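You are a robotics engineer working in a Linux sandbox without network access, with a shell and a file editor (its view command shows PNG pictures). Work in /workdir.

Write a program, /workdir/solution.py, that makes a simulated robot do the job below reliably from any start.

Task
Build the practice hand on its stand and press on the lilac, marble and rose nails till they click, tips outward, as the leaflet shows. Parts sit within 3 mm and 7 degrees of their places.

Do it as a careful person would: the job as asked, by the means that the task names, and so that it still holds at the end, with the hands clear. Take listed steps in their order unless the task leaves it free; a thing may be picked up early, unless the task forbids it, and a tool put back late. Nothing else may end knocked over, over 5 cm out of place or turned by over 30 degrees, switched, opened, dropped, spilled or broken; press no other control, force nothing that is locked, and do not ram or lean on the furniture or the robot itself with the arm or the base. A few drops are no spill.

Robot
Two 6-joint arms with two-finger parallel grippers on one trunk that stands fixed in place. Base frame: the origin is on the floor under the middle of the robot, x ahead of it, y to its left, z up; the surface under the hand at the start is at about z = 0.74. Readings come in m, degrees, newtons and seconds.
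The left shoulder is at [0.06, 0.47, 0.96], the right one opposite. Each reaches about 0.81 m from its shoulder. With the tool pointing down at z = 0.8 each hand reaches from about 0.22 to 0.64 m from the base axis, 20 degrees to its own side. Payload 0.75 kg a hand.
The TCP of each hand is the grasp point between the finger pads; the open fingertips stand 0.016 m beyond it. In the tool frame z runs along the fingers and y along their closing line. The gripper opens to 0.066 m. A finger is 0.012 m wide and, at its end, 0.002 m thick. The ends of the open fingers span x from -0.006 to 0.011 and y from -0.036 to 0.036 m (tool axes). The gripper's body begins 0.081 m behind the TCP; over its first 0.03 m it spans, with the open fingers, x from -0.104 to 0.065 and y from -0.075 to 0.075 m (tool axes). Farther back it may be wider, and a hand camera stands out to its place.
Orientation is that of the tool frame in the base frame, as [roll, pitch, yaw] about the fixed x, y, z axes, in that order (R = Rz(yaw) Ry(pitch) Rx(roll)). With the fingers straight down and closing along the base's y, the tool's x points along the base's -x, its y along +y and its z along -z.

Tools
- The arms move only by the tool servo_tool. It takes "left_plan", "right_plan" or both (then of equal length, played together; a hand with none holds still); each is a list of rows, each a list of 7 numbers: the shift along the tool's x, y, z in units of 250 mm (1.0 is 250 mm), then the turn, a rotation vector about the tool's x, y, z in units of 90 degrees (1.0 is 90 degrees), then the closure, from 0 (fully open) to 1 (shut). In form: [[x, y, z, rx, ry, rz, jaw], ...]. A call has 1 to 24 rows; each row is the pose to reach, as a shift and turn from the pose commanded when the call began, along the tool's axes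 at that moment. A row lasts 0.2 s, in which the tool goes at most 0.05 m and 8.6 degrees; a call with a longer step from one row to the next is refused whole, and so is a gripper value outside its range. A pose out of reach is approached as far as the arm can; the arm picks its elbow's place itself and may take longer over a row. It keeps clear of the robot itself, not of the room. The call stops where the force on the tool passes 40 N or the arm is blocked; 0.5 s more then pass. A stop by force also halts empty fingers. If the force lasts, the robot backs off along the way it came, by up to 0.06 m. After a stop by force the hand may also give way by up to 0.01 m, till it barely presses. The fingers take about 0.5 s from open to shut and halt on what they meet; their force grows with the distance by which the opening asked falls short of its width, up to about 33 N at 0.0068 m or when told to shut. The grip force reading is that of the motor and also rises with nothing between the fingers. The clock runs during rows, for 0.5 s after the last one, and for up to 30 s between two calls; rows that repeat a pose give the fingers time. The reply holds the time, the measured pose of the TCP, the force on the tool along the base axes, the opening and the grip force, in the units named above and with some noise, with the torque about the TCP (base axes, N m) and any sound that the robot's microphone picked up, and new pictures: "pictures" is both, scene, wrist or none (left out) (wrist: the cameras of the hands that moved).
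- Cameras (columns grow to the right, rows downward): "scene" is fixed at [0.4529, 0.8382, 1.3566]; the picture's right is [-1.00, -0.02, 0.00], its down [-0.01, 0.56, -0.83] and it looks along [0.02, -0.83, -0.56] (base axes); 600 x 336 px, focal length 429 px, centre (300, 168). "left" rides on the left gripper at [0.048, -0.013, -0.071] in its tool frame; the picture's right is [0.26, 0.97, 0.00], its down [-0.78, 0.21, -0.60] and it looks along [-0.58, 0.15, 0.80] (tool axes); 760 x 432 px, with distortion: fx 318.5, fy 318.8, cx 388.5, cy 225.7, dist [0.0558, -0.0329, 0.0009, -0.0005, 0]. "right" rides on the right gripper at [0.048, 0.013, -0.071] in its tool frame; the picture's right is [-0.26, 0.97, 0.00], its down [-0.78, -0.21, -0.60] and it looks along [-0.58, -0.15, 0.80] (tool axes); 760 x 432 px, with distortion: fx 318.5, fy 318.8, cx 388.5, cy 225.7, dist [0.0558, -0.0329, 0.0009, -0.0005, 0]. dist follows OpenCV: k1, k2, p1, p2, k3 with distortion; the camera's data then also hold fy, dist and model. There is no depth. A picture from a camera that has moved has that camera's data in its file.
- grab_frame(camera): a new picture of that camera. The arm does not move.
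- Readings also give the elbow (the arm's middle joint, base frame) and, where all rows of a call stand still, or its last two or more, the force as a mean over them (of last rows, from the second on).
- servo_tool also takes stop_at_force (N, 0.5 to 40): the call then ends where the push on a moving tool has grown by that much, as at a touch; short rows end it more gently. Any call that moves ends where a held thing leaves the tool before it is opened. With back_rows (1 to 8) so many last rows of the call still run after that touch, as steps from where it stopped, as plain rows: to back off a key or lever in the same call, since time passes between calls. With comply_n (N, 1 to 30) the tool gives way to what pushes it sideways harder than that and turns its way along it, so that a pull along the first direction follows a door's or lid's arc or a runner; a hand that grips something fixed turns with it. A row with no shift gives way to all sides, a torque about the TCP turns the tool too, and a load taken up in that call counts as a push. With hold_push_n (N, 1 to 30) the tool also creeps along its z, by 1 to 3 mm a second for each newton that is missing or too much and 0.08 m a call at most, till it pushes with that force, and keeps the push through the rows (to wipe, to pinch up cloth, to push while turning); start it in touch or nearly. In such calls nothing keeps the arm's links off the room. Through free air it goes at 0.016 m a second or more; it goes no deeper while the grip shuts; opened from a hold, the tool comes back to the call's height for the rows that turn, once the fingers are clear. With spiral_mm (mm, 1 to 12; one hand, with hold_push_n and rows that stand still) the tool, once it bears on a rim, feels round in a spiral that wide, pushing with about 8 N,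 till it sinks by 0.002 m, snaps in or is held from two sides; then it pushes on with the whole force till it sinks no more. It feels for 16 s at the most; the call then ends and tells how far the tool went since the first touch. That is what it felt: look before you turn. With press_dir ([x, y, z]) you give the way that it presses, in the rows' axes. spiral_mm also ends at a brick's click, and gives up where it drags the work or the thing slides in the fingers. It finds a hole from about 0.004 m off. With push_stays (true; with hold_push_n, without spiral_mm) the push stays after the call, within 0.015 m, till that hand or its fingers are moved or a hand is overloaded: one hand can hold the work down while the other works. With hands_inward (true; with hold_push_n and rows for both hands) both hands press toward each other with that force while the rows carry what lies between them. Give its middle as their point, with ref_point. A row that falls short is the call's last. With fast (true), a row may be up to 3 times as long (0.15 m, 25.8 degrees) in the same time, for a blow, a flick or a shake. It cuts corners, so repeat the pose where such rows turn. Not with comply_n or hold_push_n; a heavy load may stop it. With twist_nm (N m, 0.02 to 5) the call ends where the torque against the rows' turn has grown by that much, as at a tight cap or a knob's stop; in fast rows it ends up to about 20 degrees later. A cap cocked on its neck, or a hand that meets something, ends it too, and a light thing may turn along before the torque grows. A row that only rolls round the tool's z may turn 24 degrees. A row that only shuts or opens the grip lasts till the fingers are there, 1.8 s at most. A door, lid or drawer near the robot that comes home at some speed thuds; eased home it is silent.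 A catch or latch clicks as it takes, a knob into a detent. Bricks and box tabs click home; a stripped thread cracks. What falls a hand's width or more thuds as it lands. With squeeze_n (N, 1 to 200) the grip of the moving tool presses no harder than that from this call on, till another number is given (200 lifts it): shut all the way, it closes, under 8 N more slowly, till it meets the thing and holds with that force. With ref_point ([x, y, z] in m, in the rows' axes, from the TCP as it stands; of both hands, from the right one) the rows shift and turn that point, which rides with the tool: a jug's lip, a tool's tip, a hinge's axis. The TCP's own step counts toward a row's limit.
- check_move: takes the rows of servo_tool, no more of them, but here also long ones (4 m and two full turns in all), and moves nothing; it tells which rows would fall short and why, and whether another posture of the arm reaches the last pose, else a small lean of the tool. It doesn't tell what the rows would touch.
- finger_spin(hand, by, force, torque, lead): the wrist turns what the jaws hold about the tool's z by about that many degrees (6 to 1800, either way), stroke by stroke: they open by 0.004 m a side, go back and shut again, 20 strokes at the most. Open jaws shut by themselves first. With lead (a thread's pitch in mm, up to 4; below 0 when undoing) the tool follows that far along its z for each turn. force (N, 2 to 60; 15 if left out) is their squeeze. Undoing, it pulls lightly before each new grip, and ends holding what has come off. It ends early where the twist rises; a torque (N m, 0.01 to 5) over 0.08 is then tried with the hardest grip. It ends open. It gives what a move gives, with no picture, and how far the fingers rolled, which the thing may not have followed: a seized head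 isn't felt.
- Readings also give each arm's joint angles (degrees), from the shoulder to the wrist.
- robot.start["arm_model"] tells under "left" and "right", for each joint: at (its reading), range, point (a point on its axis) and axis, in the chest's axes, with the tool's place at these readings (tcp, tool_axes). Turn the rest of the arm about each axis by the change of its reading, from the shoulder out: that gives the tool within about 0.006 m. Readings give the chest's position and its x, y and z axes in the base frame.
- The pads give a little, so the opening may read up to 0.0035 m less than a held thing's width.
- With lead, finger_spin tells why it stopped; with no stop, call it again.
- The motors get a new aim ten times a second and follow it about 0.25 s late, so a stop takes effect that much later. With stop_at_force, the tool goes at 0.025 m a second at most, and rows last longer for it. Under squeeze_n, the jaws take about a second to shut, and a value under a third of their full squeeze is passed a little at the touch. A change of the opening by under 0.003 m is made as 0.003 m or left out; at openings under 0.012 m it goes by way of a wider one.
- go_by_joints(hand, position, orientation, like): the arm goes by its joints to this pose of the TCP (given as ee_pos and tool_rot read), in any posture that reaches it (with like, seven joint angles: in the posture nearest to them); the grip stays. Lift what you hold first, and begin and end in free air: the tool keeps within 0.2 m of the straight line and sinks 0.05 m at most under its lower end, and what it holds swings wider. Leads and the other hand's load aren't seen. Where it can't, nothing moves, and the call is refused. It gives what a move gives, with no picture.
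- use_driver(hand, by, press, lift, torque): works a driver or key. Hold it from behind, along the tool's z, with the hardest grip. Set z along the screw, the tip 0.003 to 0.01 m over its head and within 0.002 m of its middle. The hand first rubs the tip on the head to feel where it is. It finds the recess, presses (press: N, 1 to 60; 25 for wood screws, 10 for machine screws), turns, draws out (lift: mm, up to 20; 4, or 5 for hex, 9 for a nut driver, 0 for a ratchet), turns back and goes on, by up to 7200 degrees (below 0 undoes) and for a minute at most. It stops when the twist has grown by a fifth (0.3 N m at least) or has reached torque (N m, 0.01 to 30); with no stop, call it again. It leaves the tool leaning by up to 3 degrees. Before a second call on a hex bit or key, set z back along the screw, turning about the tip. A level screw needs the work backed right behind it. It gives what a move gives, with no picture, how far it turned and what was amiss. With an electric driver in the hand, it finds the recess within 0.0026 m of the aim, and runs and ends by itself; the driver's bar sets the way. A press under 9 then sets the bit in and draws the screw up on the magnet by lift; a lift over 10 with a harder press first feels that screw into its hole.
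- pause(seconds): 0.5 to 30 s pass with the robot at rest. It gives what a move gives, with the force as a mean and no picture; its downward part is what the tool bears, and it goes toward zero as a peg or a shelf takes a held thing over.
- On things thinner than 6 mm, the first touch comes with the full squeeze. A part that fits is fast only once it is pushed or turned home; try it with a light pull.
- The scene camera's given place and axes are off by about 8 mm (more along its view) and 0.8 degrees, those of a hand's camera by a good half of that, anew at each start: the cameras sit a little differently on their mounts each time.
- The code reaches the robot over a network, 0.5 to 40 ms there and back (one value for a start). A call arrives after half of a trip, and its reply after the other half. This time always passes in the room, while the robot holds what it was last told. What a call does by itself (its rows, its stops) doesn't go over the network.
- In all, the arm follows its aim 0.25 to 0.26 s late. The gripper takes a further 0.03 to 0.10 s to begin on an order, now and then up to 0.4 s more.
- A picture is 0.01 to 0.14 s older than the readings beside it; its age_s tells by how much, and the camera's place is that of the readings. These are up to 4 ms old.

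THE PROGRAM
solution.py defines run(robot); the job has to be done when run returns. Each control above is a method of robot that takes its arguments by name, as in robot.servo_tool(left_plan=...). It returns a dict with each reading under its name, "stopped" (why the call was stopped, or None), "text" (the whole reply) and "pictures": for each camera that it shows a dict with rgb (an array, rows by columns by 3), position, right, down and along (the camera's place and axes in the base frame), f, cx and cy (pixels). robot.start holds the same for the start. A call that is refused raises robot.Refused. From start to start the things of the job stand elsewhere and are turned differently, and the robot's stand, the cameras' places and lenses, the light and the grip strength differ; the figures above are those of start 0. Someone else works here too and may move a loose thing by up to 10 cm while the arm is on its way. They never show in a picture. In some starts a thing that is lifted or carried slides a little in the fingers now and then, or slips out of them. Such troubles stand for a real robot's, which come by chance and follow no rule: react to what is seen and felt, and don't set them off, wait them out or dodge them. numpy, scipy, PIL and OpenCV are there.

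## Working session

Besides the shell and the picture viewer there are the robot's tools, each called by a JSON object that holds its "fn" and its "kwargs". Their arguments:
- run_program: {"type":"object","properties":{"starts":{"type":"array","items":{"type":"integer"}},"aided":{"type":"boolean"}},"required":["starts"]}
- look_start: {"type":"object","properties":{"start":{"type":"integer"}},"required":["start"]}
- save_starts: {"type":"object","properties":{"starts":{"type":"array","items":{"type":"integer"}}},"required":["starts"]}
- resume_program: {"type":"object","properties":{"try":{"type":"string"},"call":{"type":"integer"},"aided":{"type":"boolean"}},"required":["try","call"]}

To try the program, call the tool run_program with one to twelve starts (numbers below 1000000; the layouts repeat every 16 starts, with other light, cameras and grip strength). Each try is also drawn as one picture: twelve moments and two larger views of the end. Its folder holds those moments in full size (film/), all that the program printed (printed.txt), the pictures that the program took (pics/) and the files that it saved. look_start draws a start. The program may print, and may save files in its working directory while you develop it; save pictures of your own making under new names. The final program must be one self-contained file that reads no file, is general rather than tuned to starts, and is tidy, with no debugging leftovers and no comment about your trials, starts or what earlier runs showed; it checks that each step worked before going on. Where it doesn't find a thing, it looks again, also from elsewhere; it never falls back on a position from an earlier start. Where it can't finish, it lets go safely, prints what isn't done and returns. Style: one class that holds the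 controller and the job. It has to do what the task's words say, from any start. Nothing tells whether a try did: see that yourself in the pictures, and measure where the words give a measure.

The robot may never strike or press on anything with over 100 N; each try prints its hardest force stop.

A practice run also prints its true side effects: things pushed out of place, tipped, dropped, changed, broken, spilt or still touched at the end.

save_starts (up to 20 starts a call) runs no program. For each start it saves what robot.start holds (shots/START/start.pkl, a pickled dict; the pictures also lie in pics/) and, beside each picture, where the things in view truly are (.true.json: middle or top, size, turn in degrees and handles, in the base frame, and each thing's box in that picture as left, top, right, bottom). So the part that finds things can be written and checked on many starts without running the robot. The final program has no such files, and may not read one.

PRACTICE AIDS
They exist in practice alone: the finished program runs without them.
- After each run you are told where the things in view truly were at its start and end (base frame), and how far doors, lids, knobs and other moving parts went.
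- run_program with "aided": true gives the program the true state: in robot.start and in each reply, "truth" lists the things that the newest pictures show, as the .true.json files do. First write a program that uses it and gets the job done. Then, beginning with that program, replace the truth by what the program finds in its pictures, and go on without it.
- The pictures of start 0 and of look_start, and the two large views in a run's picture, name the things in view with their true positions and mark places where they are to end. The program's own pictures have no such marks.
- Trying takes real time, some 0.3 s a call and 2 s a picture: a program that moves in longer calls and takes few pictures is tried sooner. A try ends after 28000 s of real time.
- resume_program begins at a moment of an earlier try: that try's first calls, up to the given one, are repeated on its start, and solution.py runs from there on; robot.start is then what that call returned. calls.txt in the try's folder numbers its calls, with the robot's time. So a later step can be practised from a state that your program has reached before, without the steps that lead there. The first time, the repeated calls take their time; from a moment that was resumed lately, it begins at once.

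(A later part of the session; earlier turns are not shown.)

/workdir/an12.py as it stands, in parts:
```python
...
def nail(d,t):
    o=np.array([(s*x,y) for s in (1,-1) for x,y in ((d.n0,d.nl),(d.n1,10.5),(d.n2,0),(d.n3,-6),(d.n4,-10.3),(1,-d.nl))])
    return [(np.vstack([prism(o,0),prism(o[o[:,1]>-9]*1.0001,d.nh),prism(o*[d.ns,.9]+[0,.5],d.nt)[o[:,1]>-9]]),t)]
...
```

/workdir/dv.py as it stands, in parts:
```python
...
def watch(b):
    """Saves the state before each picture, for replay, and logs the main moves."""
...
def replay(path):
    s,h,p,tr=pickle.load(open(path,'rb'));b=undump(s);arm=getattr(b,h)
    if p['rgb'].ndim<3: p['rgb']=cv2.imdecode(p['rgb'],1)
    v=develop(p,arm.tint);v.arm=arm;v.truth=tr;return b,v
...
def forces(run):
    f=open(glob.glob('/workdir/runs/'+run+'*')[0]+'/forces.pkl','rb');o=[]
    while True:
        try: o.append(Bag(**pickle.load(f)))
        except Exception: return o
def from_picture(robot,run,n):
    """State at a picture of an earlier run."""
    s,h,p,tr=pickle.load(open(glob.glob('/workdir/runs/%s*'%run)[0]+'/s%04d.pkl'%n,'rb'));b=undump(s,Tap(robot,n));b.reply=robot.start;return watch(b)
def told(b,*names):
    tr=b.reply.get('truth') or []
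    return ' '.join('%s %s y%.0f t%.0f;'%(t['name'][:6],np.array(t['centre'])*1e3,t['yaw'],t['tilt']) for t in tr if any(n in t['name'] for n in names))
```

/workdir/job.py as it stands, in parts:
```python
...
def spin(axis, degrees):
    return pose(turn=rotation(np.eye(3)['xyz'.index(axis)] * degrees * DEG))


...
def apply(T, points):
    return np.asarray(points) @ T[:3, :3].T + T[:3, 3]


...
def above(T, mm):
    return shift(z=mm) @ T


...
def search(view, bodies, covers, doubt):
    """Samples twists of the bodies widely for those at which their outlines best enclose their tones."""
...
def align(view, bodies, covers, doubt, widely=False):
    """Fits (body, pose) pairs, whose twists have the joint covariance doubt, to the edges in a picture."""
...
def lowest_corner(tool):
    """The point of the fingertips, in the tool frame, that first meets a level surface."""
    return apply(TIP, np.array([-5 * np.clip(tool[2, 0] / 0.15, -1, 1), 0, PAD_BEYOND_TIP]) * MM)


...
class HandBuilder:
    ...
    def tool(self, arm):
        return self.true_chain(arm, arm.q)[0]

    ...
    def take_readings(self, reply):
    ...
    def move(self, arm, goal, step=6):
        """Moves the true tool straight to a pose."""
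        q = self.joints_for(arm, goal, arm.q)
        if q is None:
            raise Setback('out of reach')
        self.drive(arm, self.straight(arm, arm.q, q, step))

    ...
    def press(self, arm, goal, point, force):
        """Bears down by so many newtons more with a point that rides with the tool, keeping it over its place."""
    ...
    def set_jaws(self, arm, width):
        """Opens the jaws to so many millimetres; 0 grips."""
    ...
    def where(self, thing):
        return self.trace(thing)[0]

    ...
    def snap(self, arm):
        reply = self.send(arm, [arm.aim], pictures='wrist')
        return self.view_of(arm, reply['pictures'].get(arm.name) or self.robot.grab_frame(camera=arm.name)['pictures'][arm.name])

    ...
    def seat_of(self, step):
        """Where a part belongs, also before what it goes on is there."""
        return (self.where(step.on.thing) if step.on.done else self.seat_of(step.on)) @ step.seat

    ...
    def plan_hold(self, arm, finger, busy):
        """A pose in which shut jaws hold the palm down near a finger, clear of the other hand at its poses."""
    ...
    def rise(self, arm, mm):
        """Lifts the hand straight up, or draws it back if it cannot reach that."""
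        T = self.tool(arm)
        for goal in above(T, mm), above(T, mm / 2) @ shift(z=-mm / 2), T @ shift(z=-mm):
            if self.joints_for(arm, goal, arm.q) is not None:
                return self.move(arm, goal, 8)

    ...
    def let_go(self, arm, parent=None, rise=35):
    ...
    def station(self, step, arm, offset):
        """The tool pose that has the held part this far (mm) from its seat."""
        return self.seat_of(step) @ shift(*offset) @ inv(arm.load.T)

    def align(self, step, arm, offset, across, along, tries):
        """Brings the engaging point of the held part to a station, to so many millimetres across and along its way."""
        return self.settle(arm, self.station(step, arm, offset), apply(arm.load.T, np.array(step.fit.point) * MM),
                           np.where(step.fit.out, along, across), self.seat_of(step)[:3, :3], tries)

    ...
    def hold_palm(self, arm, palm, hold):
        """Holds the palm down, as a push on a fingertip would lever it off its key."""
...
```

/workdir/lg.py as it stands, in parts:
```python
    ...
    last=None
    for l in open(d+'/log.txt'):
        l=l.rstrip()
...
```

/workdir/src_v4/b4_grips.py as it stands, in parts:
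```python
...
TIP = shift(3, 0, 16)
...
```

```bash
cd /workdir && cat > an52.py <<'E'
from dv import *
# every laying of a nail: estimate against truth at the last look, estimate at release, truth afterwards
def rel(tr,b,st,nail):
    F=b.where(st.on.thing);fc=apply(F,st.on.kind.body.centre)
    f=min([t for t in tr if 'finger' in t['name'] and 'board' not in t['name'] or 'thumb' in t['name']],key=lambda t:norm(fc-t['centre']))
    c=[t for t in tr if t['name']==nail.kind.name]
    if not c: return None
    n=min(c,key=lambda t:norm(b.seat_of(st)[:3,3]-t['centre']))
    R=spin('z',f['yaw'])[:3,:3];d=R.T@(np.array(n['centre'])-f['centre'])+st.on.kind.body.centre-nail.kind.body.centre-st.seat[:3,3]
    return np.r_[d*1e3,(n['yaw']-f['yaw']+180)%360-180,n['tilt']]
for d in sorted(glob.glob('runs/'+sys.argv[1]+'*')):
    L=open(d+'/log.txt').read().splitlines();step=None
    for i,l in enumerate(L):
        m=re.search(r'== (\w+ \w+) failures',l)
        if m: step=m.group(1)
        if 'aligned' in l and step and 'nail' in step:
            prev=next(x for x in L[i::-1] if ' look ' in x);nxt=next((x for x in L[i:] if ' look ' in x),None)
            b,v=replay(d+'/s%04d.pkl'%int(prev[:4]));st=b.steps[step];nail=v.arm.load
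            if nail is None: continue
            t0=rel(v.truth,b,st,nail);lean=np.degrees(np.arccos(-b.tool(v.arm)[2,2]));zt=inv(b.where(nail))[:3,:3]@b.tool(v.arm)[:3,2]
            b2,v2=replay(d+'/s%04d.pkl'%int(nxt[:4]));t1=rel(v2.truth,b2,b2.steps[step],nail)
            e0=np.array(prev.split('off [')[1][:-1].split(),float);e1=np.array(l.split('off [')[1][:-1].split(),float)
            f=lambda a:' '.join('%4.1f'%x for x in a) if a is not None else '-'
            print(d[-2:],l[:4],step[:6].ljust(6),v.arm.name[0],'z',f(zt[:2]),'|err',f(None if t0 is None else e0[[0,1,2,5]]-t0[:4]),'|rel',f(e1),'|after',f(t1))
E
python3 an52.py 041
```

```text
49  373 middle r z -0.0  0.5 |err -0.2 -0.4  0.0 -1.0 |rel -0.2 -0.2  1.6 -0.0  0.3  0.3 |after -0.0 -0.4  1.9  1.0  0.0
49  451 ring n l z -0.0  0.4 |err -0.2 -0.6  0.7  0.9 |rel -0.5 -0.4  2.1  0.0  0.4  0.4 |after -0.5 -0.9  1.9  0.0  0.0
49  507 index  r z  0.0  0.4 |err -0.5 -0.6  1.3 -0.0 |rel -0.2  0.1  2.3  0.4 -0.1  0.1 |after  0.5 -0.7  1.9 -1.0  0.0
49  592 little l z -0.0  0.4 |err  0.5  0.9  0.0 -1.8 |rel  0.5  0.3  2.3  0.5 -0.3 -0.1 |after -0.1 -1.8  1.9  4.0  0.0
49  646 thumb  r z -0.0  0.4 |err -0.3  1.2  0.4  0.8 |rel  0.1  0.1  2.5  0.6 -0.5 -0.1 |after  0.2 -0.3  1.9  0.0  0.0
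50  425 middle r z -0.0  0.6 |err  0.3  0.1  0.7 -1.0 |rel -0.2 -0.4  1.7  0.7 -0.1 -0.4 |after  0.1 -1.5  1.9  0.0  0.0
50  499 ring n l z -0.0  0.4 |err  0.3  0.2  0.7 -0.2 |rel  0.3 -0.4  1.9  1.0  0.8  0.4 |after  0.0 -0.6  1.9  1.0  0.0
50  557 index  r z -0.0  0.5 |err  0.9  0.3  0.3  1.0 |rel -0.3  0.5  1.5  0.3  0.5  0.1 |after -0.2 -0.7  1.9  3.0  0.0
50  635 little l z -0.0  0.4 |err -0.5  1.3 -0.1  1.2 |rel -0.5  0.4  2.7  0.2  0.6  0.1 |after -0.1 -0.5  1.9 -1.0  0.0
50  691 thumb  r z  0.0  0.4 |err  0.2  0.5  0.0  0.2 |rel  0.1  0.4  1.8  0.7 -0.5 -0.4 |after -0.0 -0.9  1.9  0.0  0.0
51  358 middle r z -0.0  0.5 |err  0.2 -0.2  0.6  0.1 |rel  0.5 -0.4  2.0  0.4 -0.3  0.0 |after -0.1 -0.9  1.9 -1.0  0.0
51  431 ring n l z -0.0  0.4 |err -0.0 -0.4 -0.4  0.3 |rel -0.2  0.2  3.4 -0.1  0.3  0.5 |after  0.8  0.7  1.9  2.0  7.0
51  490 index  r z  0.0  0.4 |err -0.4  0.1  0.5  0.1 |rel -0.0  0.4  2.0  0.3 -0.0 -0.2 |after  2.3  1.0  1.9  1.0  0.0
51  577 little l z -0.0  0.4 |err -0.2  0.0  0.7  0.2 |rel -0.3 -0.4  2.8  0.2  0.7  0.4 |after  0.1  0.2  1.9  0.0  0.0
51  629 thumb  r z  0.0  0.4 |err  1.2  0.5  0.0  1.1 |rel  0.3 -0.4  1.9  0.4 -0.1 -0.1 |after  0.5 -2.1  1.9 -1.0  0.0
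53  363 middle r z -0.0  0.4 |err  2.1 -0.9  0.5  0.9 |rel -0.5  0.1  3.4 -1.2  0.9  0.4 |after -59.5  6.3 -38.1 166.0 174.0
53  394 middle r z -0.0  0.4 |err -0.6  0.1  1.1  0.2 |rel -0.0  0.1  3.0 -1.0  1.3  0.5 |after -0.4 -0.3  1.9  0.0  0.0
53  520 ring n l z  0.0  0.5 |err -0.4  2.7  1.8 -177.9 |rel -0.2  0.9  2.3 -2.0 -0.0  0.2 |after  0.1 -0.3 -0.1 179.0 174.0
55  351 middle r z -0.0  0.4 |err -0.1  1.0  1.1 -0.1 |rel  0.5 -0.4  1.9  0.5  0.3 -0.8 |after -0.8 -1.1  1.9 -2.0  0.0
55  433 ring n l z -0.0  0.4 |err  0.8  0.1 -0.3  1.2 |rel -0.0 -0.0  2.9  0.9  0.3  0.5 |after  0.4 -0.3  1.9  0.0  0.0
55  490 index  r z  0.0  0.4 |err -0.1  0.4  0.7  0.4 |rel -0.2 -0.1  2.1 -0.3  0.6  0.0 |after  0.3 -1.3  1.9  0.0  0.0
55  570 little l z -0.0  0.4 |err -0.7  0.2  0.7  0.6 |rel  0.0 -0.3  2.5  0.7  0.5  0.3 |after -0.2 -1.5  1.9 -3.0  0.0
55  636 thumb  r z  0.0  0.4 |err -0.2  0.8 -0.8  0.8 |rel -0.1 -0.6  1.1  0.1 -0.2 -0.2 |after -0.4 -0.7  1.9 -1.0  0.0
56  359 middle r z -0.0  0.4 |err -0.5  0.0  0.4 -0.2 |rel -0.2 -0.4  2.5 -0.4 -0.2 -0.7 |after -0.1 -0.9  1.9 -1.0  0.0
56  449 ring n l z  0.0  0.4 |err  1.1 -0.6  0.3  1.9 |rel  0.3 -0.5  2.5 -0.1  0.0 -0.1 |after  0.0 -2.4  1.9 -2.0  0.0
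56  509 index  r z  0.0  0.4 |err -0.3 -0.2  0.2 -0.9 |rel -0.2  0.3  3.3 -0.5  0.8  0.3 |after  2.3  1.0  1.9  2.0 10.0
56  599 little l z -0.0  0.4 |err -0.5 -0.4  1.3  0.8 |rel  0.5 -0.3  3.0  0.5  0.5  0.1 |after -0.4  1.4  1.9 -1.0  7.0
56  631 little l z  0.0  0.4 |err  0.2  0.4  0.7  2.9 |rel  0.0 -0.2  2.4  1.2 -3.0 -1.8 |after -0.8 -0.8  1.9 -3.0  0.0
56  697 thumb  r z  0.0  0.4 |err  0.4  0.4  0.3 -0.1 |rel -0.1 -0.5  2.5  0.8  0.2  0.0 |after -0.1 -0.5  1.9  1.0  0.0
57  373 middle r z -0.0  0.4 |err  0.0 -0.6  0.9 -0.5 |rel -0.3 -0.3  2.0 -0.5  0.3  0.0 |after -0.6 -1.3  1.9 -10.0  0.0
57  407 middle r z -0.0  0.5 |err  0.3 -0.2  5.7  3.6 |rel -0.2  0.2  3.5 -0.8  0.1  0.3 |after -0.6 -1.3  1.9 -13.0  0.0
58  360 middle r z -0.0  0.5 |err  0.5 -0.5  0.0  0.2 |rel -0.7 -0.1  1.6  0.3 -0.7  0.2 |after -0.6 -0.5  1.9  0.0  0.0
58  440 ring n l z -0.0  0.4 |err  0.5  0.5  0.3  0.0 |rel -0.1  0.2  2.4  0.4  0.1  0.3 |after 42.9 -5.8 -0.1 16.0  0.0
58  498 ring n l z  0.0  0.4 |err  4.4  1.4 12.7  1.0 |rel -0.2  1.1  2.0  1.0 -0.7  0.2 |after  1.6 -5.9  4.9  0.0 10.0
58  537 ring n l z  0.0  0.4 |err -20.8 46.9  3.0 160.1 |rel  0.1 -1.0  3.3  0.2  0.1  0.2 |after  6.7 -69.4 -34.1 31.0  0.0
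59  364 middle r z -0.0  0.4 |err  0.0 -0.1  0.9 -0.2 |rel  0.2  0.2  2.2 -0.6  0.1  0.1 |after -26.5 11.5 -32.1 145.0 28.0
59  393 middle r z -0.0  0.5 |err -0.1  0.4  0.1 -0.1 |rel -0.2  0.3  1.8  0.1  0.1  0.1 |after -0.2 -0.3  1.9  1.0  0.0
60  346 middle r z  0.0 -0.5 |err -0.8  0.9  0.1  0.2 |rel -0.1 -0.1  2.1  0.6  0.1  0.1 |after  0.6 -0.3  1.9  0.0  0.0
60  636 ring n r z  0.0 -0.4 |err -1.1 -0.3  0.6  0.4 |rel -0.2  0.2  1.9 -0.0  0.2  0.0 |after -0.0 -1.0  1.9  0.0  0.0
60  700 index  r z -0.0 -0.5 |err -0.5  1.1  0.7 -1.0 |rel  0.0 -0.2  1.8  0.3  0.1  0.3 |after -0.2 -1.0  1.9  3.0  0.0
60  776 little r z  0.0 -0.3 |err  0.4  0.3  0.2 -0.1 |rel -0.1  0.3  2.5  0.7  0.0 -0.3 |after -0.8 -1.3  1.9 -1.0  0.0
60  838 thumb  r z  0.0 -0.4 |err -0.1  0.5  0.8  0.4 |rel -0.4 -0.3  2.3  0.0  0.2  0.3 |after  0.3 -0.8  1.9  0.0  0.0
```

```bash
cd /workdir && python3 - <<'E'
from dv import *
for s,n in ((53,363),(59,364),(57,373),(58,440),(49,373),(51,358),(55,351),(56,359),(51,490),(56,509),(49,592)):
    F=forces('041_start%d'%s);print(s,[(c.n,round(c.w,1),'%.1f'%((c.tool@TIP)[2,3]*1e3),np.round(c.f).tolist()) for c in F if n-1<=c.n<=n+3])
E
cat src/b4_grips.py; sed -n 360,368p runs/041_start59/calls.txt | cut -c1-400
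```

```text
53 [(362, 12.9, '781.8', [-1.0, 2.0, 3.0]), (363, 12.9, '781.8', [2.0, 5.0, 4.0]), (364, 27.7, '781.7', [-1.0, -0.0, -1.0]), (365, 27.7, '793.7', [3.0, 7.0, -1.0]), (366, 65.5, '793.8', [-0.0, 1.0, -1.0])]
59 [(363, 12.6, '780.6', [0.0, 1.0, 0.0]), (364, 12.6, '780.4', [-1.0, -0.0, -1.0]), (365, 28.5, '780.3', [-0.0, 1.0, -1.0]), (366, 28.5, '792.7', [3.0, 9.0, 0.0]), (367, 65.5, '792.9', [-0.0, -3.0, -0.0])]
57 [(372, 12.6, '780.9', [1.0, 5.0, -1.0]), (373, 12.6, '779.5', [-1.0, 1.0, -1.0]), (374, 27.6, '779.7', [-1.0, -3.0, -2.0]), (375, 27.6, '794.9', [2.0, 5.0, -1.0]), (376, 65.8, '793.7', [0.0, -2.0, -1.0])]
58 [(439, 12.2, '789.2', [0.0, 0.0, -0.0]), (440, 12.2, '782.4', [-2.0, 3.0, -1.0]), (441, 28.4, '782.2', [1.0, -2.0, -1.0]), (442, 28.4, '798.1', [1.0, 1.0, -1.0]), (443, 66.0, '798.1', [-0.0, -1.0, -0.0])]
49 [(372, 12.4, '780.4', [2.0, 3.0, -0.0]), (373, 12.4, '780.4', [-1.0, -2.0, -1.0]), (374, 28.8, '780.5', [-2.0, -2.0, -1.0]), (375, 28.8, '796.3', [-3.0, -7.0, -0.0]), (376, 65.6, '796.7', [-3.0, -5.0, -1.0])]
51 [(357, 12.6, '781.9', [-2.0, 1.0, -1.0]), (358, 12.6, '781.7', [-3.0, -5.0, -1.0]), (359, 28.6, '781.8', [1.0, 2.0, -1.0]), (360, 28.6, '796.0', [3.0, 8.0, -0.0]), (361, 65.7, '795.8', [3.0, 8.0, -1.0])]
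55 [(350, 12.6, '780.1', [2.0, 7.0, -0.0]), (351, 12.6, '780.1', [1.0, 5.0, -1.0]), (352, 28.7, '780.1', [-0.0, 2.0, 0.0]), (353, 28.7, '792.6', [4.0, 8.0, 0.0]), (354, 65.8, '792.6', [0.0, -2.0, -1.0])]
56 [(358, 12.6, '781.5', [1.0, 6.0, 1.0]), (359, 12.6, '781.0', [-2.0, -1.0, 0.0]), (360, 28.3, '781.2', [-0.0, -0.0, 0.0]), (361, 28.3, '797.1', [-3.0, -8.0, -0.0]), (362, 65.5, '797.3', [-2.0, -4.0, 0.0])]
51 [(489, 12.6, '780.9', [3.0, 3.0, -1.0]), (490, 12.6, '780.4', [1.0, 1.0, -1.0]), (491, 28.6, '780.3', [4.0, 5.0, -1.0]), (492, 28.6, '794.1', [2.0, 4.0, -2.0]), (493, 65.7, '794.1', [3.0, 4.0, -1.0])]
56 [(508, 12.6, '782.0', [-0.0, -1.0, 1.0]), (509, 12.6, '781.4', [0.0, 0.0, 1.0]), (510, 28.7, '781.5', [1.0, 1.0, 0.0]), (511, 28.7, '791.7', [2.0, 3.0, -1.0]), (512, 65.5, '790.9', [3.0, 6.0, -2.0])]
49 [(591, 12.4, '787.3', [-2.0, 2.0, -2.0]), (592, 12.4, '781.6', [2.0, -3.0, -1.0]), (593, 28.4, '781.5', [2.0, -2.0, -2.0]), (594, 28.4, '797.2', [4.0, -5.0, 0.0]), (595, 66.0, '797.1', [2.0, -2.0, -1.0])]
# ---------------------------------------------------------------- the gripper's shape and its grips (mm)

TIP = shift(3, 0, 16)
PAD_BEYOND_TIP = 1.7
WRIST = np.array([0, 0, -0.2])
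# rail, jaw roots, motor, bracket, camera and wrist
BLOCKS = (((-20, 30), (-75, 75), (-104, -77)), ((-33, 30), (-45, 45), (-77, -45)), ((-35, 20), (-24, 24), (-140, -104)),
          ((-108, -35), (-26, 26), (-142, -96)), ((30, 66), (-27, 27), (-98, -70)), ((-36, 36), (-36, 36), (-220, -140)))
HOUSING = np.vstack([box(*(np.linspace(low, high, 2 + (high - low) // 26) for low, high in block)) for block in BLOCKS]) * MM
BLADE = np.array([(x, y, z) for z, left, right, inner, outer in
                  (np.array([16, -1.9, 8, 0, 1.75]) + share * np.array([-58, -20.7, 11.5, 5.6, 25]) for share in np.linspace(0, 1, 14) ** 2)
                  for x in np.linspace(left, right, 5) for y in (inner, outer)]) * MM


def jaw_points(width):
    return np.vstack([(BLADE + (0, width * MM / 2, 0)) * (1, side, 1) for side in (1, -1)])


def lowest_corner(tool):
    """The point of the fingertips, in the tool frame, that first meets a level surface."""
    return apply(TIP, np.array([-5 * np.clip(tool[2, 0] / 0.15, -1, 1), 0, PAD_BEYOND_TIP]) * MM)


OTHER_HAND = shape(*[(box(*(np.add(span, (-8, 8)) for span in block)), DARK) for block in BLOCKS], (jaw_points(28) / MM, DARK))


def distance_to(body, points):
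    """How far points, given in the body's frame, at least lie outside it."""
    return np.maximum.reduceat(points @ body.planes[:, :3].T + body.planes[:, 3], body.first, axis=1).min()


def grips_at(spots, watched=(0, 0, 0), askew=False):
    """Tool poses in a part's frame for spots (x, y, z of the fingertips, heading, cost), flipped and leant.

    A grip costs more if the camera faces away from the watched point. Askew grips only serve to bring a part nearer.
    """
    grips = []
    for (x, y, z, yaw, cost), flip, lean in product(spots, (0, 180), range(-48, 49, 8)):
        T = shift(x, y, z + 5 * abs(np.sin(lean * DEG))) @ spin('z', yaw + flip) @ spin('y', -lean) @ DOWN @ inv(TIP)
        blind = apply(inv(T), np.array(watched) * MM)[0] > 20 * MM
        grips.append(Bag(T=T, cost=cost + (lean / 20) ** 2 + 2 * blind, crowding=0, askew=askew))
    return grips


def grips_for(kind):
    if kind is STAND:
        return grips_at([(-10, 21, 28, 90, 0), (-10, 21, 28, 0, 0)], (-10, 21, 28))
    if kind is CRADLE:
        return grips_at([(126 * np.sin(a * DEG), 120 - 126 * np.cos(a * DEG), 5, a, (a / 8) ** 2) for a in (0, 7, -7, 14, -14)])
    if kind is PALM:
        return grips_at([(0.5, 51, 7, 90, 0)])
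    if kind.group == 'nail':
        return nail_grips(4, -1) + grips_at([(0, 0, -1, 90 + a, 12) for a in (25, -25)], askew=True)
    spots = [(0, -y, z, 90, ((y - 28) / 12) ** 2 + cost) for y in np.arange(22, kind.length - 22, 9) for z, cost in ((-4, 0), (-1.5, 4))]
    return grips_at(spots, (0, 16, 0)) + grips_at([(0, -28, -4, 90 + a, abs(a) / 2) for a in (20, -20, 40, -40)], askew=True)


def nail_grips(y, z):
    """Leaning out over the nail's tip leaves room for the hand that holds the palm."""
    grips = grips_at([(0, y, z, 90, 0)], (0, 40, 0))
    for grip in grips:
        grip.crowding = np.clip(26 - np.arcsin(grip.T[1, 2]) / DEG, 0, 30) / 3
    return grips


for _kind in KINDS:
    _kind.grips = grips_for(_kind)
ROOT_GRIPS = grips_at([(0, -7, -4, 90, 0)], (0, -30, 0))
NAIL_PRESSES = nail_grips(0, 0)
PALM_HOLDS = grips_at([(x, y, 24.1 + PAD_BEYOND_TIP, yaw, 0) for yaw in range(0, 180, 20)
                       for x, y in ((0, -42), (20, -38), (-20, -38), (0, -22), (24, -14), (-20, -18), (0, 0))], (0, -15, 24))
360 736.8 s servo_tool
361 737.5 s servo_tool
362 739.4 s servo_tool
363 740.9 s servo_tool
364 742.5 s servo_tool
365 743.4 s servo_tool
366 745.1 s servo_tool
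367 746.9 s servo_tool
368 747.6 s servo_tool
```

```bash
cd /workdir && cat > solution.py <<'E'
import sys; sys.path.insert(0,'/workdir')
from dv import *
def run(robot):
    b=from_picture(robot,'041_start59',361);b.robot.n=364
    F=[c for c in forces('041_start59') if c.n==364][0];arm=b.right;b.take_readings(robot.start);arm.aim=F.aims[-1]
    def pic(tag):
        b.snap(arm);print(tag,arm.width,told(b,'marble','long'))
    pic('held')
    b.set_jaws(arm,28.2);pic('open')
    b.rise(arm,15);pic('risen')
E
```

```text
(no output)
```

{"fn": "resume_program", "kwargs": {"try": "041_start59", "call": 364, "aided": true}}

```text
start 59: the program ran to its end; ended at 748 s after 5 calls; force stops 0; side effects: none; picture: runs/043_start59/film.png
truly, at the start (base frame, m): hand stand middle [0.519, 0.012, 0.759], turned -95.0 degrees; purple cradle bar middle [0.327, 0.221, 0.756], turned 72.0 degrees; practice palm middle [0.487, 0.257, 0.758], turned 125.0 degrees; long practice finger middle [0.583, -0.231, 0.748], turned -30.0 degrees; practice thumb middle [0.473, -0.125, 0.755], turned -72.0 degrees; medium practice finger middle [0.487, -0.22, 0.754], turned -90.0 degrees; short practice finger middle [0.495, -0.26, 0.754], turned -90.0 degrees; medium practice finger middle [0.461, -0.34, 0.751], turned -125.0 degrees; marble nail middle [0.372, -0.14, 0.76], turned -90.0 degrees; lilac nail middle [0.372, -0.18, 0.76], turned -90.0 degrees; rose nail middle [0.372, -0.22, 0.76], turned -90.0 degrees; marble nail middle [0.372, -0.26, 0.76], turned -90.0 degrees; lilac nail middle [0.372, -0.3, 0.76], turned -90.0 degrees; finger board middle [0.445, -0.22, 0.749], turned -90.0 degrees; palm board middle [0.413, 0.238, 0.743], turned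 -81.0 degrees; leaflet middle [0.768, 0.011, 0.873], turned -97.0 degrees
truly, at the end (base frame, m): hand stand middle [0.463, 0.04, 0.759], turned -95.0 degrees; purple cradle bar middle [0.399, 0.055, 0.76], turned -95.0 degrees; practice palm middle [0.491, 0.042, 0.776], turned -95.0 degrees; long practice finger middle [0.393, 0.04, 0.775], turned -86.0 degrees; practice thumb middle [0.456, -0.011, 0.775], turned -43.0 degrees; medium practice finger middle [0.403, 0.014, 0.775], turned -75.0 degrees; short practice finger middle [0.417, 0.093, 0.775], turned -115.0 degrees; medium practice finger middle [0.401, 0.069, 0.775], turned -102.0 degrees; marble nail middle [0.359, 0.105, 0.742], turned -170.0 degrees; lilac nail middle [0.371, -0.18, 0.76], turned -90.0 degrees; rose nail middle [0.371, -0.22, 0.76], turned -90.0 degrees; marble nail middle [0.371, -0.26, 0.76], turned -90.0 degrees; lilac nail middle [0.371, -0.3, 0.76], turned -90.0 degrees; palm board middle [0.413, 0.238, 0.743], turned -81.0 degrees; finger board middle [0.445, -0.22, 0.749], turned -90.0 degrees; leaflet middle [0.768, 0.011, 0.873], turned -97.0 degrees
held 12.6 long p [393.  40. 775.] y-86 t0; marble [348.  40. 782.] y-88 t1; marble [ 371. -260.  760.] y-90 t0;
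open 28.5 long p [393.  40. 775.] y-86 t0; marble [359. 105. 742.] y-170 t0; marble [ 371. -260.  760.] y-90 t0;
risen 28.5 long p [393.  40. 775.] y-86 t0; marble [359. 105. 742.] y-170 t0; marble [ 371. -260.  760.] y-90 t0;
```

```bash
cd /workdir && cat > solution.py <<'E'
import sys; sys.path.insert(0,'/workdir')
from dv import *
def run(robot):
    b=from_picture(robot,'041_start59',361);b.robot.n=364
    F=[c for c in forces('041_start59') if c.n==364][0];arm=b.right;b.take_readings(robot.start);arm.aim=F.aims[-1]
    def pic(tag):
        b.snap(arm);print(tag,arm.width,b.reply['right_finger_force'],told(b,'marble').split(';')[0])
    pic('held')
    for w in (7,10.5,14,17.5,21,28):
        b.set_jaws(arm,w);pic('asked %.1f'%w)
E
```

```text
(no output)
```

{"fn": "resume_program", "kwargs": {"try": "041_start59", "call": 364, "aided": true}}

```text
start 59: the program ran to its end; ended at 755 s after 13 calls; force stops 0; side effects: none; picture: runs/044_start59/film.png
truly, at the start (base frame, m): hand stand middle [0.519, 0.012, 0.759], turned -95.0 degrees; purple cradle bar middle [0.327, 0.221, 0.756], turned 72.0 degrees; practice palm middle [0.487, 0.257, 0.758], turned 125.0 degrees; long practice finger middle [0.583, -0.231, 0.748], turned -30.0 degrees; practice thumb middle [0.473, -0.125, 0.755], turned -72.0 degrees; medium practice finger middle [0.487, -0.22, 0.754], turned -90.0 degrees; short practice finger middle [0.495, -0.26, 0.754], turned -90.0 degrees; medium practice finger middle [0.461, -0.34, 0.751], turned -125.0 degrees; marble nail middle [0.372, -0.14, 0.76], turned -90.0 degrees; lilac nail middle [0.372, -0.18, 0.76], turned -90.0 degrees; rose nail middle [0.372, -0.22, 0.76], turned -90.0 degrees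; marble nail middle [0.372, -0.26, 0.76], turned -90.0 degrees; lilac nail middle [0.372, -0.3, 0.76], turned -90.0 degrees; finger board middle [0.445, -0.22, 0.749], turned -90.0 degrees; palm board middle [0.413, 0.238, 0.743], turned -81.0 degrees; leaflet middle [0.768, 0.011, 0.873], turned -97.0 degrees
truly, at the end (base frame, m): hand stand middle [0.463, 0.04, 0.759], turned -95.0 degrees; purple cradle bar middle [0.399, 0.055, 0.76], turned -95.0 degrees; practice palm middle [0.491, 0.042, 0.776], turned -95.0 degrees; long practice finger middle [0.393, 0.04, 0.775], turned -86.0 degrees; practice thumb middle [0.456, -0.011, 0.775], turned -43.0 degrees; medium practice finger middle [0.403, 0.014, 0.775], turned -75.0 degrees; short practice finger middle [0.417, 0.093, 0.775], turned -115.0 degrees; medium practice finger middle [0.401, 0.069, 0.775], turned -102.0 degrees; marble nail middle [0.353, 0.113, 0.742], turned -149.0 degrees; lilac nail middle [0.371, -0.18, 0.76], turned -90.0 degrees; rose nail middle [0.371, -0.22, 0.76], turned -90.0 degrees; marble nail middle [0.371, -0.26, 0.76], turned -90.0 degrees; lilac nail middle [0.371, -0.3, 0.76], turned -90.0 degrees; palm board middle [0.413, 0.238, 0.743], turned -81.0 degrees; finger board middle [0.445, -0.22, 0.749], turned -90.0 degrees; leaflet middle [0.768, 0.011, 0.873], turned -97.0 degrees
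held 12.6 32.9 marble [348.  40. 782.] y-88 t1
asked 7.0 12.6 33.6 marble [348.  40. 782.] y-88 t1
asked 10.5 13.1 11.1 marble [347.  40. 782.] y-88 t1
asked 14.0 14.0 0.0 marble [353. 113. 742.] y-149 t0
asked 17.5 17.0 0.1 marble [353. 113. 742.] y-149 t0
asked 21.0 20.9 0.0 marble [353. 113. 742.] y-149 t0
asked 28.0 28.099999999999998 0.0 marble [353. 113. 742.] y-149 t0
```

```bash
cd /workdir && cat > solution.py <<'E'
import sys; sys.path.insert(0,'/workdir')
from dv import *
def run(robot):
    b=from_picture(robot,'041_start59',361);b.robot.n=364
    F=[c for c in forces('041_start59') if c.n==364][0];arm=b.right;b.take_readings(robot.start);arm.aim=F.aims[-1]
    st=b.steps['middle nail'];nail=arm.load
    def pic(tag):
        b.snap(arm);t=[t for t in b.reply['truth'] if 'marble' in t['name']][0];print(tag,arm.width,b.reply['right_ft_force'],'%.2f'%((b.tool(arm)@TIP)[2,3]*1e3),t['centre'],t['yaw'],t['tilt'],t['foot_top_z'])
    pic('held')
    b.move(arm,above(b.tool(arm),1.0));pic('up')
    b.set_jaws(arm,28);pic('open')
    for k in range(4):
        if k==0: continue
        break
E
cat src/f_plan.py
```

```text
    # ------------------------------------------------------------ planning

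    def other(self, arm):
        return self.left if arm is self.right else self.right

    def room(self, points, obstacles):
        """Least distance (mm) of points from the obstacles."""
        least = 0.1
        for body, T in obstacles:
            near = points[norm(points - apply(T, body.centre), axis=1) < body.radius + 0.02]
            if len(near):
                least = min(least, distance_to(body, apply(inv(T), near)))
        return least / MM

    def obstacles(self, but=None):
        """Body and pose of all known things, but for one and what is on it."""
        ignored = [but, *self.family(but)] if but else []
        return [(board, np.eye(4)) for board in self.boards] + \
            [(thing.kind.body, self.where(thing)) for thing in self.known() if not any(thing is one for one in ignored)]

    def stretch(self, arm, wrists):
        """How awkward places of the wrist are to reach."""
        reach = norm(wrists - arm.points[1], axis=-1)
        return np.where((reach > REACH) | (reach < 0.2), np.inf, (np.maximum(reach - 0.54, 0) / 0.02) ** 2)

    def strain(self, arm, tool, width, obstacles, own=(), depth=0):
        """How awkward a tool pose is, with jaws so wide and a command so deep; infinite if out of reach or blocked."""
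        stretch = self.stretch(arm, apply(tool, WRIST))
        if np.isinf(stretch):
            return np.inf
        housing, jaws = apply(tool, HOUSING), apply(tool, jaw_points(width))
        housing_room = min(self.room(housing, [*obstacles, *own]), (housing[:, 2].min() - TABLE) / MM - 4)
        jaw_room = self.room(jaws, [(body, T) for body, T in obstacles if BOARD not in body.tones or body.centre[2] > jaws[:, 2].min()])
        q = self.joints_for(arm, tool) if housing_room > 2 and jaw_room > -1.5 else None
        platform_room = -1 if q is None else (apply(above(self.chain(arm, q)[0], -depth), HOUSING)[:, ::2] - PLATFORM).max(1).min() / MM
        if platform_room < 0:
            return np.inf
        into_leaflet = housing[:, 0] - max(0.55 if self.leaflet is None else self.leaflet[0], tool[0, 3] + 0.02) - 0.4 * (housing[:, 2] - TABLE)
        margins = np.minimum(q - arm.limits[:, 0], arm.limits[:, 1] - q) / DEG
        lacks = np.r_[(20 - housing_room) / 6, 2 - jaw_room, (16 - platform_room) / 6, into_leaflet.max() / 0.01,
                      (20 - margins) / 10, (30 - q[4] / DEG) / 10]
        return stretch + np.sum(np.maximum(lacks, 0) ** 2)

    def strains(self, thing, grips, T):
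        """The strain for each arm and grip on a thing at a pose."""
        obstacles, body, width = self.obstacles(thing), thing.kind.body, min(thing.kind.width + 6, 66)
        return np.array([[self.strain(arm, T @ grip.T, width, obstacles, [(body, T)]) for grip in grips] for arm in self.arms])

    def cheapest(self, costs, grips):
        k, g = np.unravel_index(costs.argmin(), costs.shape)
        return Bag(cost=costs[k, g], arm=self.arms[k], grip=grips[g], hold=grips[g].T, put=None, then=None)

    def seat_of(self, step):
        """Where a part belongs, also before what it goes on is there."""
        return (self.where(step.on.thing) if step.on.done else self.seat_of(step.on)) @ step.seat

    def fitting_costs(self, step, thing):
        """For each arm and grip, how awkward it is to fit the part with it."""
        seat, grips = self.seat_of(step), thing.kind.grips
        costs = np.array([np.inf if grip.askew else grip.cost + grip.crowding for grip in grips]) + self.strains(thing, grips, seat)
        wrists = np.array([apply(seat @ shift(*step.fit.way[0]) @ grip.T, WRIST) for grip in grips])
        return np.where([np.isinf(self.stretch(arm, wrists)) for arm in self.arms], np.inf, costs)

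    def taking_costs(self, thing, grips, side=np.eye(4)):
        """For each arm and grip, how awkward it is to take a thing with it; grips that have failed cost more."""
        failures = [[self.shunned[arm.name, id(grip)] for grip in grips] for arm in self.arms]
        return self.strains(thing, grips, self.where(thing) @ side) + 3 * np.array(failures)

    def plan(self, step, thing):
        """The arm and grip to take a part with; put is where the tool sets it down if that grip cannot fit it."""
        T, grips, give = self.where(thing), thing.kind.grips, self.fitting_costs(step, thing)
        if thing.kind.group == 'finger' and T[2, 2] < 0.6:
            return self.plan_turnover(thing, give)
        take = self.taking_costs(thing, grips)
        best = self.cheapest(take + give, grips)
        if self.engaged(step, thing):
            best.hold = shift(z=2 * (thing.kind.group == 'nail')) @ best.hold
        elif best.cost > RELAY_COST + 3:
            best = min(best, self.plan_relay(thing, grips, take + [grip.cost for grip in grips], give), key=COST)
        return best

    def plan_turnover(self, thing, give):
        """For a finger that has rolled over: one hand takes it by its root and offers it to the other in the air."""
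        T, grips = self.where(thing), thing.kind.grips
        roll = 90 * round(np.arctan2(-T[2, 0], T[2, 2]) / (90 * DEG))
        side = spin('y', -roll)
        take = self.taking_costs(thing, ROOT_GRIPS, side) + [grip.cost for grip in ROOT_GRIPS]
        give = np.minimum(give, 2 * RELAY_COST) + [np.inf if grip.askew or apply(grip.T, TIP[:3, 3])[1] > -0.03 else grip.cost for grip in grips]
        best = Bag(cost=np.inf)
        for (k, arm), x, y, yaw in product(enumerate(self.arms), (0.32, 0.39), (-0.05, 0.05), (60, 90, 120, 240, 270, 300)):
            air, taker = pose((x, y, 0.89)) @ spin('z', yaw) @ spin('y', roll / 2), self.other(arm)
            for first in np.argsort(take[k])[:4]:
                hold = side @ ROOT_GRIPS[first].T
                if take[k, first] >= best.cost or (air @ hold)[1, 2] * arm.side > 0:
                    continue
                offer = take[k, first] + self.strain(arm, air @ hold, 20, [])
                for second in np.argsort(give[1 - k])[:6]:
                    cost = offer + give[1 - k, second]
                    if cost < best.cost:
                        cost += sum(self.strain(taker, air @ shift(z=mm) @ grips[second].T, width, [(OTHER_HAND, air @ hold)])
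                                    for mm, width in ((0, 26), (38, 66)))
                    if cost < best.cost:
                        best = Bag(cost=cost, arm=arm, grip=ROOT_GRIPS[first], hold=hold, put=None, air=air,
                                   then=Bag(arm=taker, grip=grips[second], hold=grips[second].T))
        return best

    def free_places(self, thing):
        """Poses at which a part would lie on a flat, empty spot."""
        grid, body = 0.004, thing.kind.body
        xs, ys = np.arange(self.table_edge + 0.012, self.leaflet[0], grid), np.arange(-0.3, 0.4, grid)
        floor = np.stack(np.broadcast_arrays(xs[:, None], ys, TABLE), -1)
        eye = np.array([0.4, 0, 20.0])
        others = [(own, inv(pose(eye)) @ T) for own, T in self.obstacles(thing)]
        heights = np.maximum((1 - first_met(others, floor.reshape(-1, 3) - eye)[0]) * (eye[2] - TABLE), 0).reshape(floor.shape[:2])
        for post in self.posts:
            heights[norm(floor - post, axis=2) < 0.025] = 1
        heights = np.pad(heights, 1, constant_values=1)
        low, high = body.points.min(0) - 0.012, body.points.max(0) + 0.012
        footprint = box(np.linspace(low[0], high[0], 12), np.linspace(low[1], high[1], 16), (0,))
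        places = []
        for x, y, yaw in product(xs[::4], ys[::6], range(0, 360, 30)):
            T = pose((x, y, TABLE)) @ spin('z', yaw) @ pose(-body.centre * (1, 1, 0))
            cells = np.clip(np.round((apply(T, footprint)[:, :2] - (xs[0], ys[0])) / grid).astype(int) + 1, 0, np.array(heights.shape) - 1)
            under = heights[cells[:, 0], cells[:, 1]]
            if under.max() < 0.012 and np.ptp(under) < 0.0015:
                places.append(above(T, (under.max() - body.points[:, 2].min()) / MM))
        return np.array(places).reshape(-1, 4, 4)

    def plan_relay(self, thing, grips, take, give):
        """Finds a place to set a part down, from which it can be taken with a grip that fits it."""
        places, obstacles, width = self.free_places(thing), self.obstacles(thing), min(thing.kind.width + 10, 66)
        legs = []
        for costs, tools in (take, [grip.T for grip in grips]), (give, [grip.T for grip in thing.kind.grips]):
            wrists = np.einsum('pij,gj->pgi', places[:, :3, :3], [apply(T, WRIST) for T in tools]) + places[:, None, :3, 3]
            rough = np.stack([self.stretch(arm, wrists) for arm in self.arms], 1) + costs
            legs.append((rough.reshape(len(places), costs.size), costs, tools))
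        best = Bag(cost=np.inf)
        detour = 3 * norm(places[:, :3, 3] - self.where(thing)[:3, 3], axis=1)
        bounds = RELAY_COST + detour + sum(rough.min(1) for rough, _, _ in legs)
        for p in np.argsort(bounds)[:300]:
            if bounds[p] >= best.cost - 1:
                break
            choices = []
            for rough, costs, tools in legs:
                options = [np.unravel_index(i, costs.shape) for i in np.argsort(rough[p])[:4]]
                choices.append(min((costs[k, g] + self.strain(self.arms[k], places[p] @ tools[g], width, obstacles), k, g) for k, g in options))
            cost, k, g = choices[0]
            cost += choices[1][0] + detour[p] + RELAY_COST
            if cost < best.cost:
                best = Bag(cost=cost, arm=self.arms[k], grip=grips[g], hold=grips[g].T, put=places[p] @ grips[g].T, then=None)
        return best

    def plan_hold(self, arm, finger, busy):
        """A pose in which shut jaws hold the palm down near a finger, clear of the other hand at its poses."""
        palm = self.steps['palm'].thing
        T, obstacles = self.where(palm), self.obstacles(palm) + self.family_shapes(palm) + [(OTHER_HAND, tool) for tool in busy]
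        costs = [hold.cost + norm((hold.T @ TIP - finger.T)[:2, 3]) / 0.015 for hold in PALM_HOLDS]
        bounds = costs + self.stretch(arm, np.array([apply(T @ hold.T, WRIST) for hold in PALM_HOLDS]))
        best = Bag(cost=np.inf)
        for k in np.argsort(bounds):
            if bounds[k] >= best.cost:
                break
            tool = T @ PALM_HOLDS[k].T
            cost = costs[k] + max(self.strain(arm, above(tool, mm), 0, obstacles, [(PALM.body, T)], PRESS_DEPTH) for mm in (0, 30))
            if cost < best.cost:
                best = Bag(cost=cost, T=PALM_HOLDS[k].T)
        return best

    def plan_press(self, nail):
        """The arm and the turn of its tool to press a nail with, and where the other hand holds the palm."""
        T, options = self.where(nail), []
        for arm, press in product(self.arms, NAIL_PRESSES):
            tool = self.pressing_pose(nail, T @ press.T)
            change = norm(to_twist(inv(self.tool(arm)) @ tool) / spread(200, 30))
            cost = press.cost + press.crowding + min(change, 2) + 3 * self.shunned[arm.name, id(press)]
            options.append(Bag(cost=cost + self.strain(arm, tool, 0, self.obstacles(nail.parent), depth=PRESS_DEPTH), arm=arm, press=press, tool=tool))
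        best = Bag(cost=np.inf)
        for option in sorted(options, key=COST)[:8]:
            if option.cost + 4 < best.cost:
                option.hold = self.plan_hold(self.other(option.arm), nail.parent, [above(option.tool, mm) for mm in (0, 20)])
                option.cost += option.hold.cost
                best = min(best, option, key=COST)
        return best

    def pressing_pose(self, nail, turn):
        """The pose, turned like this, in which shut jaws touch a nail's top."""
        return pose(apply(self.where(nail), NAIL_TOP) - turn[:3, :3] @ lowest_corner(turn), turn[:3, :3])

    def family_shapes(self, thing):
        return [(member.kind.body, self.where(member)) for member in self.family(thing)]

    def best_stand_shift(self):
        """How far to pull the stand so that both arms reach the work on it."""
        T, obstacles = self.where(self.stand), self.obstacles(self.stand)
        jobs = [(self.seat_of(step), [grip for grip in step.kind.grips if not grip.askew], self.arms) for step in self.work()]
        jobs += [(self.seat_of(self.steps['palm']), PALM_HOLDS, [arm]) for arm in self.arms]
        jobs = [(np.array([apply(seat @ grip.T, WRIST) for grip in grips]), [grip.cost for grip in grips], arms) for seat, grips, arms in jobs]
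        plate = apply(T, box(np.linspace(-90, 90, 19), np.linspace(-100, 100, 21), (3,)) * MM)

        def cost(move):
            effort = sum(min(30, *((self.stretch(arm, wrists + move) + costs).min() for arm in arms)) for wrists, costs, arms in jobs)
            overlap = max(0, -min(self.room(plate + move * share, obstacles) for share in (0.3, 0.6, 1)))
            strip = ((plate + move)[:, 0].min() - self.table_edge) / MM
            return effort + 3 * overlap + max(0, -strip) + np.clip(80 - strip, 0, 40) / 2 + (3 + norm(move) / 0.012) * move.any()

        return min((np.array([x, y, 0]) * MM for x in range(0, -181, -15) for y in (0, 10, -10, 20, -20, 35, -35)), key=cost)

    def vantage(self, arm, target, distance, yaw):
        """A pose from which the camera looks down at the target, at about this heading, or None."""
        best = np.inf, None
        for turn, pitch in product((0, 25, -25, 50, -50), (-20, -5, 10, 25)):
            T = self.aim_camera(arm, spin('z', yaw + turn) @ spin('y', -pitch) @ DOWN, target, distance)
            cost = (turn / 40) ** 2 + ((pitch + 15) / 25) ** 2
            if cost < best[0]:
                best = min(best, (cost + self.strain(arm, T, 66, []), T), key=lambda option: option[0])
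        return best[1]

    def aim_camera(self, arm, turn, target, distance):
        """The pose with this turn from which the camera shows the target clear of the jaws."""
        sight = np.array([-0.42, 0.1 * arm.side, 0.9])
        return pose(target - turn[:3, :3] @ (sight / norm(sight) * distance + arm.mount[:3, 3]), turn[:3, :3])
```

{"fn": "resume_program", "kwargs": {"try": "041_start59", "call": 364, "aided": true}}

```text
start 59: the program ran to its end; ended at 747 s after 5 calls; force stops 0; side effects: none; picture: runs/045_start59/film.png
truly, at the start (base frame, m): hand stand middle [0.519, 0.012, 0.759], turned -95.0 degrees; purple cradle bar middle [0.327, 0.221, 0.756], turned 72.0 degrees; practice palm middle [0.487, 0.257, 0.758], turned 125.0 degrees; long practice finger middle [0.583, -0.231, 0.748], turned -30.0 degrees; practice thumb middle [0.473, -0.125, 0.755], turned -72.0 degrees; medium practice finger middle [0.487, -0.22, 0.754], turned -90.0 degrees; short practice finger middle [0.495, -0.26, 0.754], turned -90.0 degrees; medium practice finger middle [0.461, -0.34, 0.751], turned -125.0 degrees; marble nail middle [0.372, -0.14, 0.76], turned -90.0 degrees; lilac nail middle [0.372, -0.18, 0.76], turned -90.0 degrees; rose nail middle [0.372, -0.22, 0.76], turned -90.0 degrees; marble nail middle [0.372, -0.26, 0.76], turned -90.0 degrees; lilac nail middle [0.372, -0.3, 0.76], turned -90.0 degrees; finger board middle [0.445, -0.22, 0.749], turned -90.0 degrees; palm board middle [0.413, 0.238, 0.743], turned -81.0 degrees; leaflet middle [0.768, 0.011, 0.873], turned -97.0 degrees
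truly, at the end (base frame, m): hand stand middle [0.463, 0.04, 0.759], turned -95.0 degrees; purple cradle bar middle [0.399, 0.055, 0.76], turned -95.0 degrees; practice palm middle [0.491, 0.042, 0.776], turned -95.0 degrees; long practice finger middle [0.393, 0.04, 0.775], turned -86.0 degrees; practice thumb middle [0.456, -0.011, 0.775], turned -43.0 degrees; medium practice finger middle [0.403, 0.014, 0.775], turned -75.0 degrees; short practice finger middle [0.417, 0.093, 0.775], turned -115.0 degrees; medium practice finger middle [0.401, 0.069, 0.775], turned -102.0 degrees; marble nail middle [0.347, 0.039, 0.782], turned -88.0 degrees; lilac nail middle [0.371, -0.18, 0.76], turned -90.0 degrees; rose nail middle [0.371, -0.22, 0.76], turned -90.0 degrees; marble nail middle [0.371, -0.26, 0.76], turned -90.0 degrees; lilac nail middle [0.371, -0.3, 0.76], turned -90.0 degrees; palm board middle [0.413, 0.238, 0.743], turned -81.0 degrees; finger board middle [0.445, -0.22, 0.749], turned -90.0 degrees; leaflet middle [0.768, 0.011, 0.873], turned -97.0 degrees
held 12.6 [-0.7, -0.1, -1.7] 780.52 [0.348, 0.04, 0.782] -88.0 1 [0.779, 0.784]
up 12.6 [0.6, 0.9, 0.0] 780.79 [0.347, 0.039, 0.782] -88.0 1 [0.78, 0.785]
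open 27.599999999999998 [-0.2, 1.2, -1.6] 780.69 [0.347, 0.039, 0.782] -88.0 0 [0.779, 0.784]
```

```bash
cd /workdir && cat > solution.py <<'E'
import sys; sys.path.insert(0,'/workdir')
from dv import *
def run(robot):
    b=from_picture(robot,'041_start59',361);b.robot.n=364
    F=[c for c in forces('041_start59') if c.n==364][0];arm=b.right;b.take_readings(robot.start);arm.aim=F.aims[-1]
    st=b.now=b.steps['middle nail'];nail=arm.load
    def pic(tag):
        b.snap(arm);t=[t for t in b.reply['truth'] if 'marble' in t['name']][0];print(tag,arm.width,b.reply['right_ft_force'],'%.2f'%((b.tool(arm)@TIP)[2,3]*1e3),t['centre'],t['yaw'],t['tilt'],t['foot_top_z'],b.clicks)
    b.clicks=0
    b.move(arm,b.station(st,arm,(0,-1,7)))
    tool=b.station(st,arm,(0,0,0));hold=b.plan_hold(b.left,st.on.thing,[above(tool,mm) for mm in (0,20)]);print(hold.cost)
    b.hold_palm(b.left,b.steps['palm'].thing,hold.T)
    b.watch(arm,0.7)
    b.align(st,arm,(0,0,2.5),0.5,1,12);pic('aligned')
    goal=b.station(st,arm,(0,0,0))
    for k in range(12):
        b.press(arm,goal,lowest_corner(goal),3 if arm.push<4 else 5);pic(k)
        if b.clicks or arm.push>32: break
    b.let_go(arm,st.on.thing,15);pic('free')
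E
```

```text
(no output)
```

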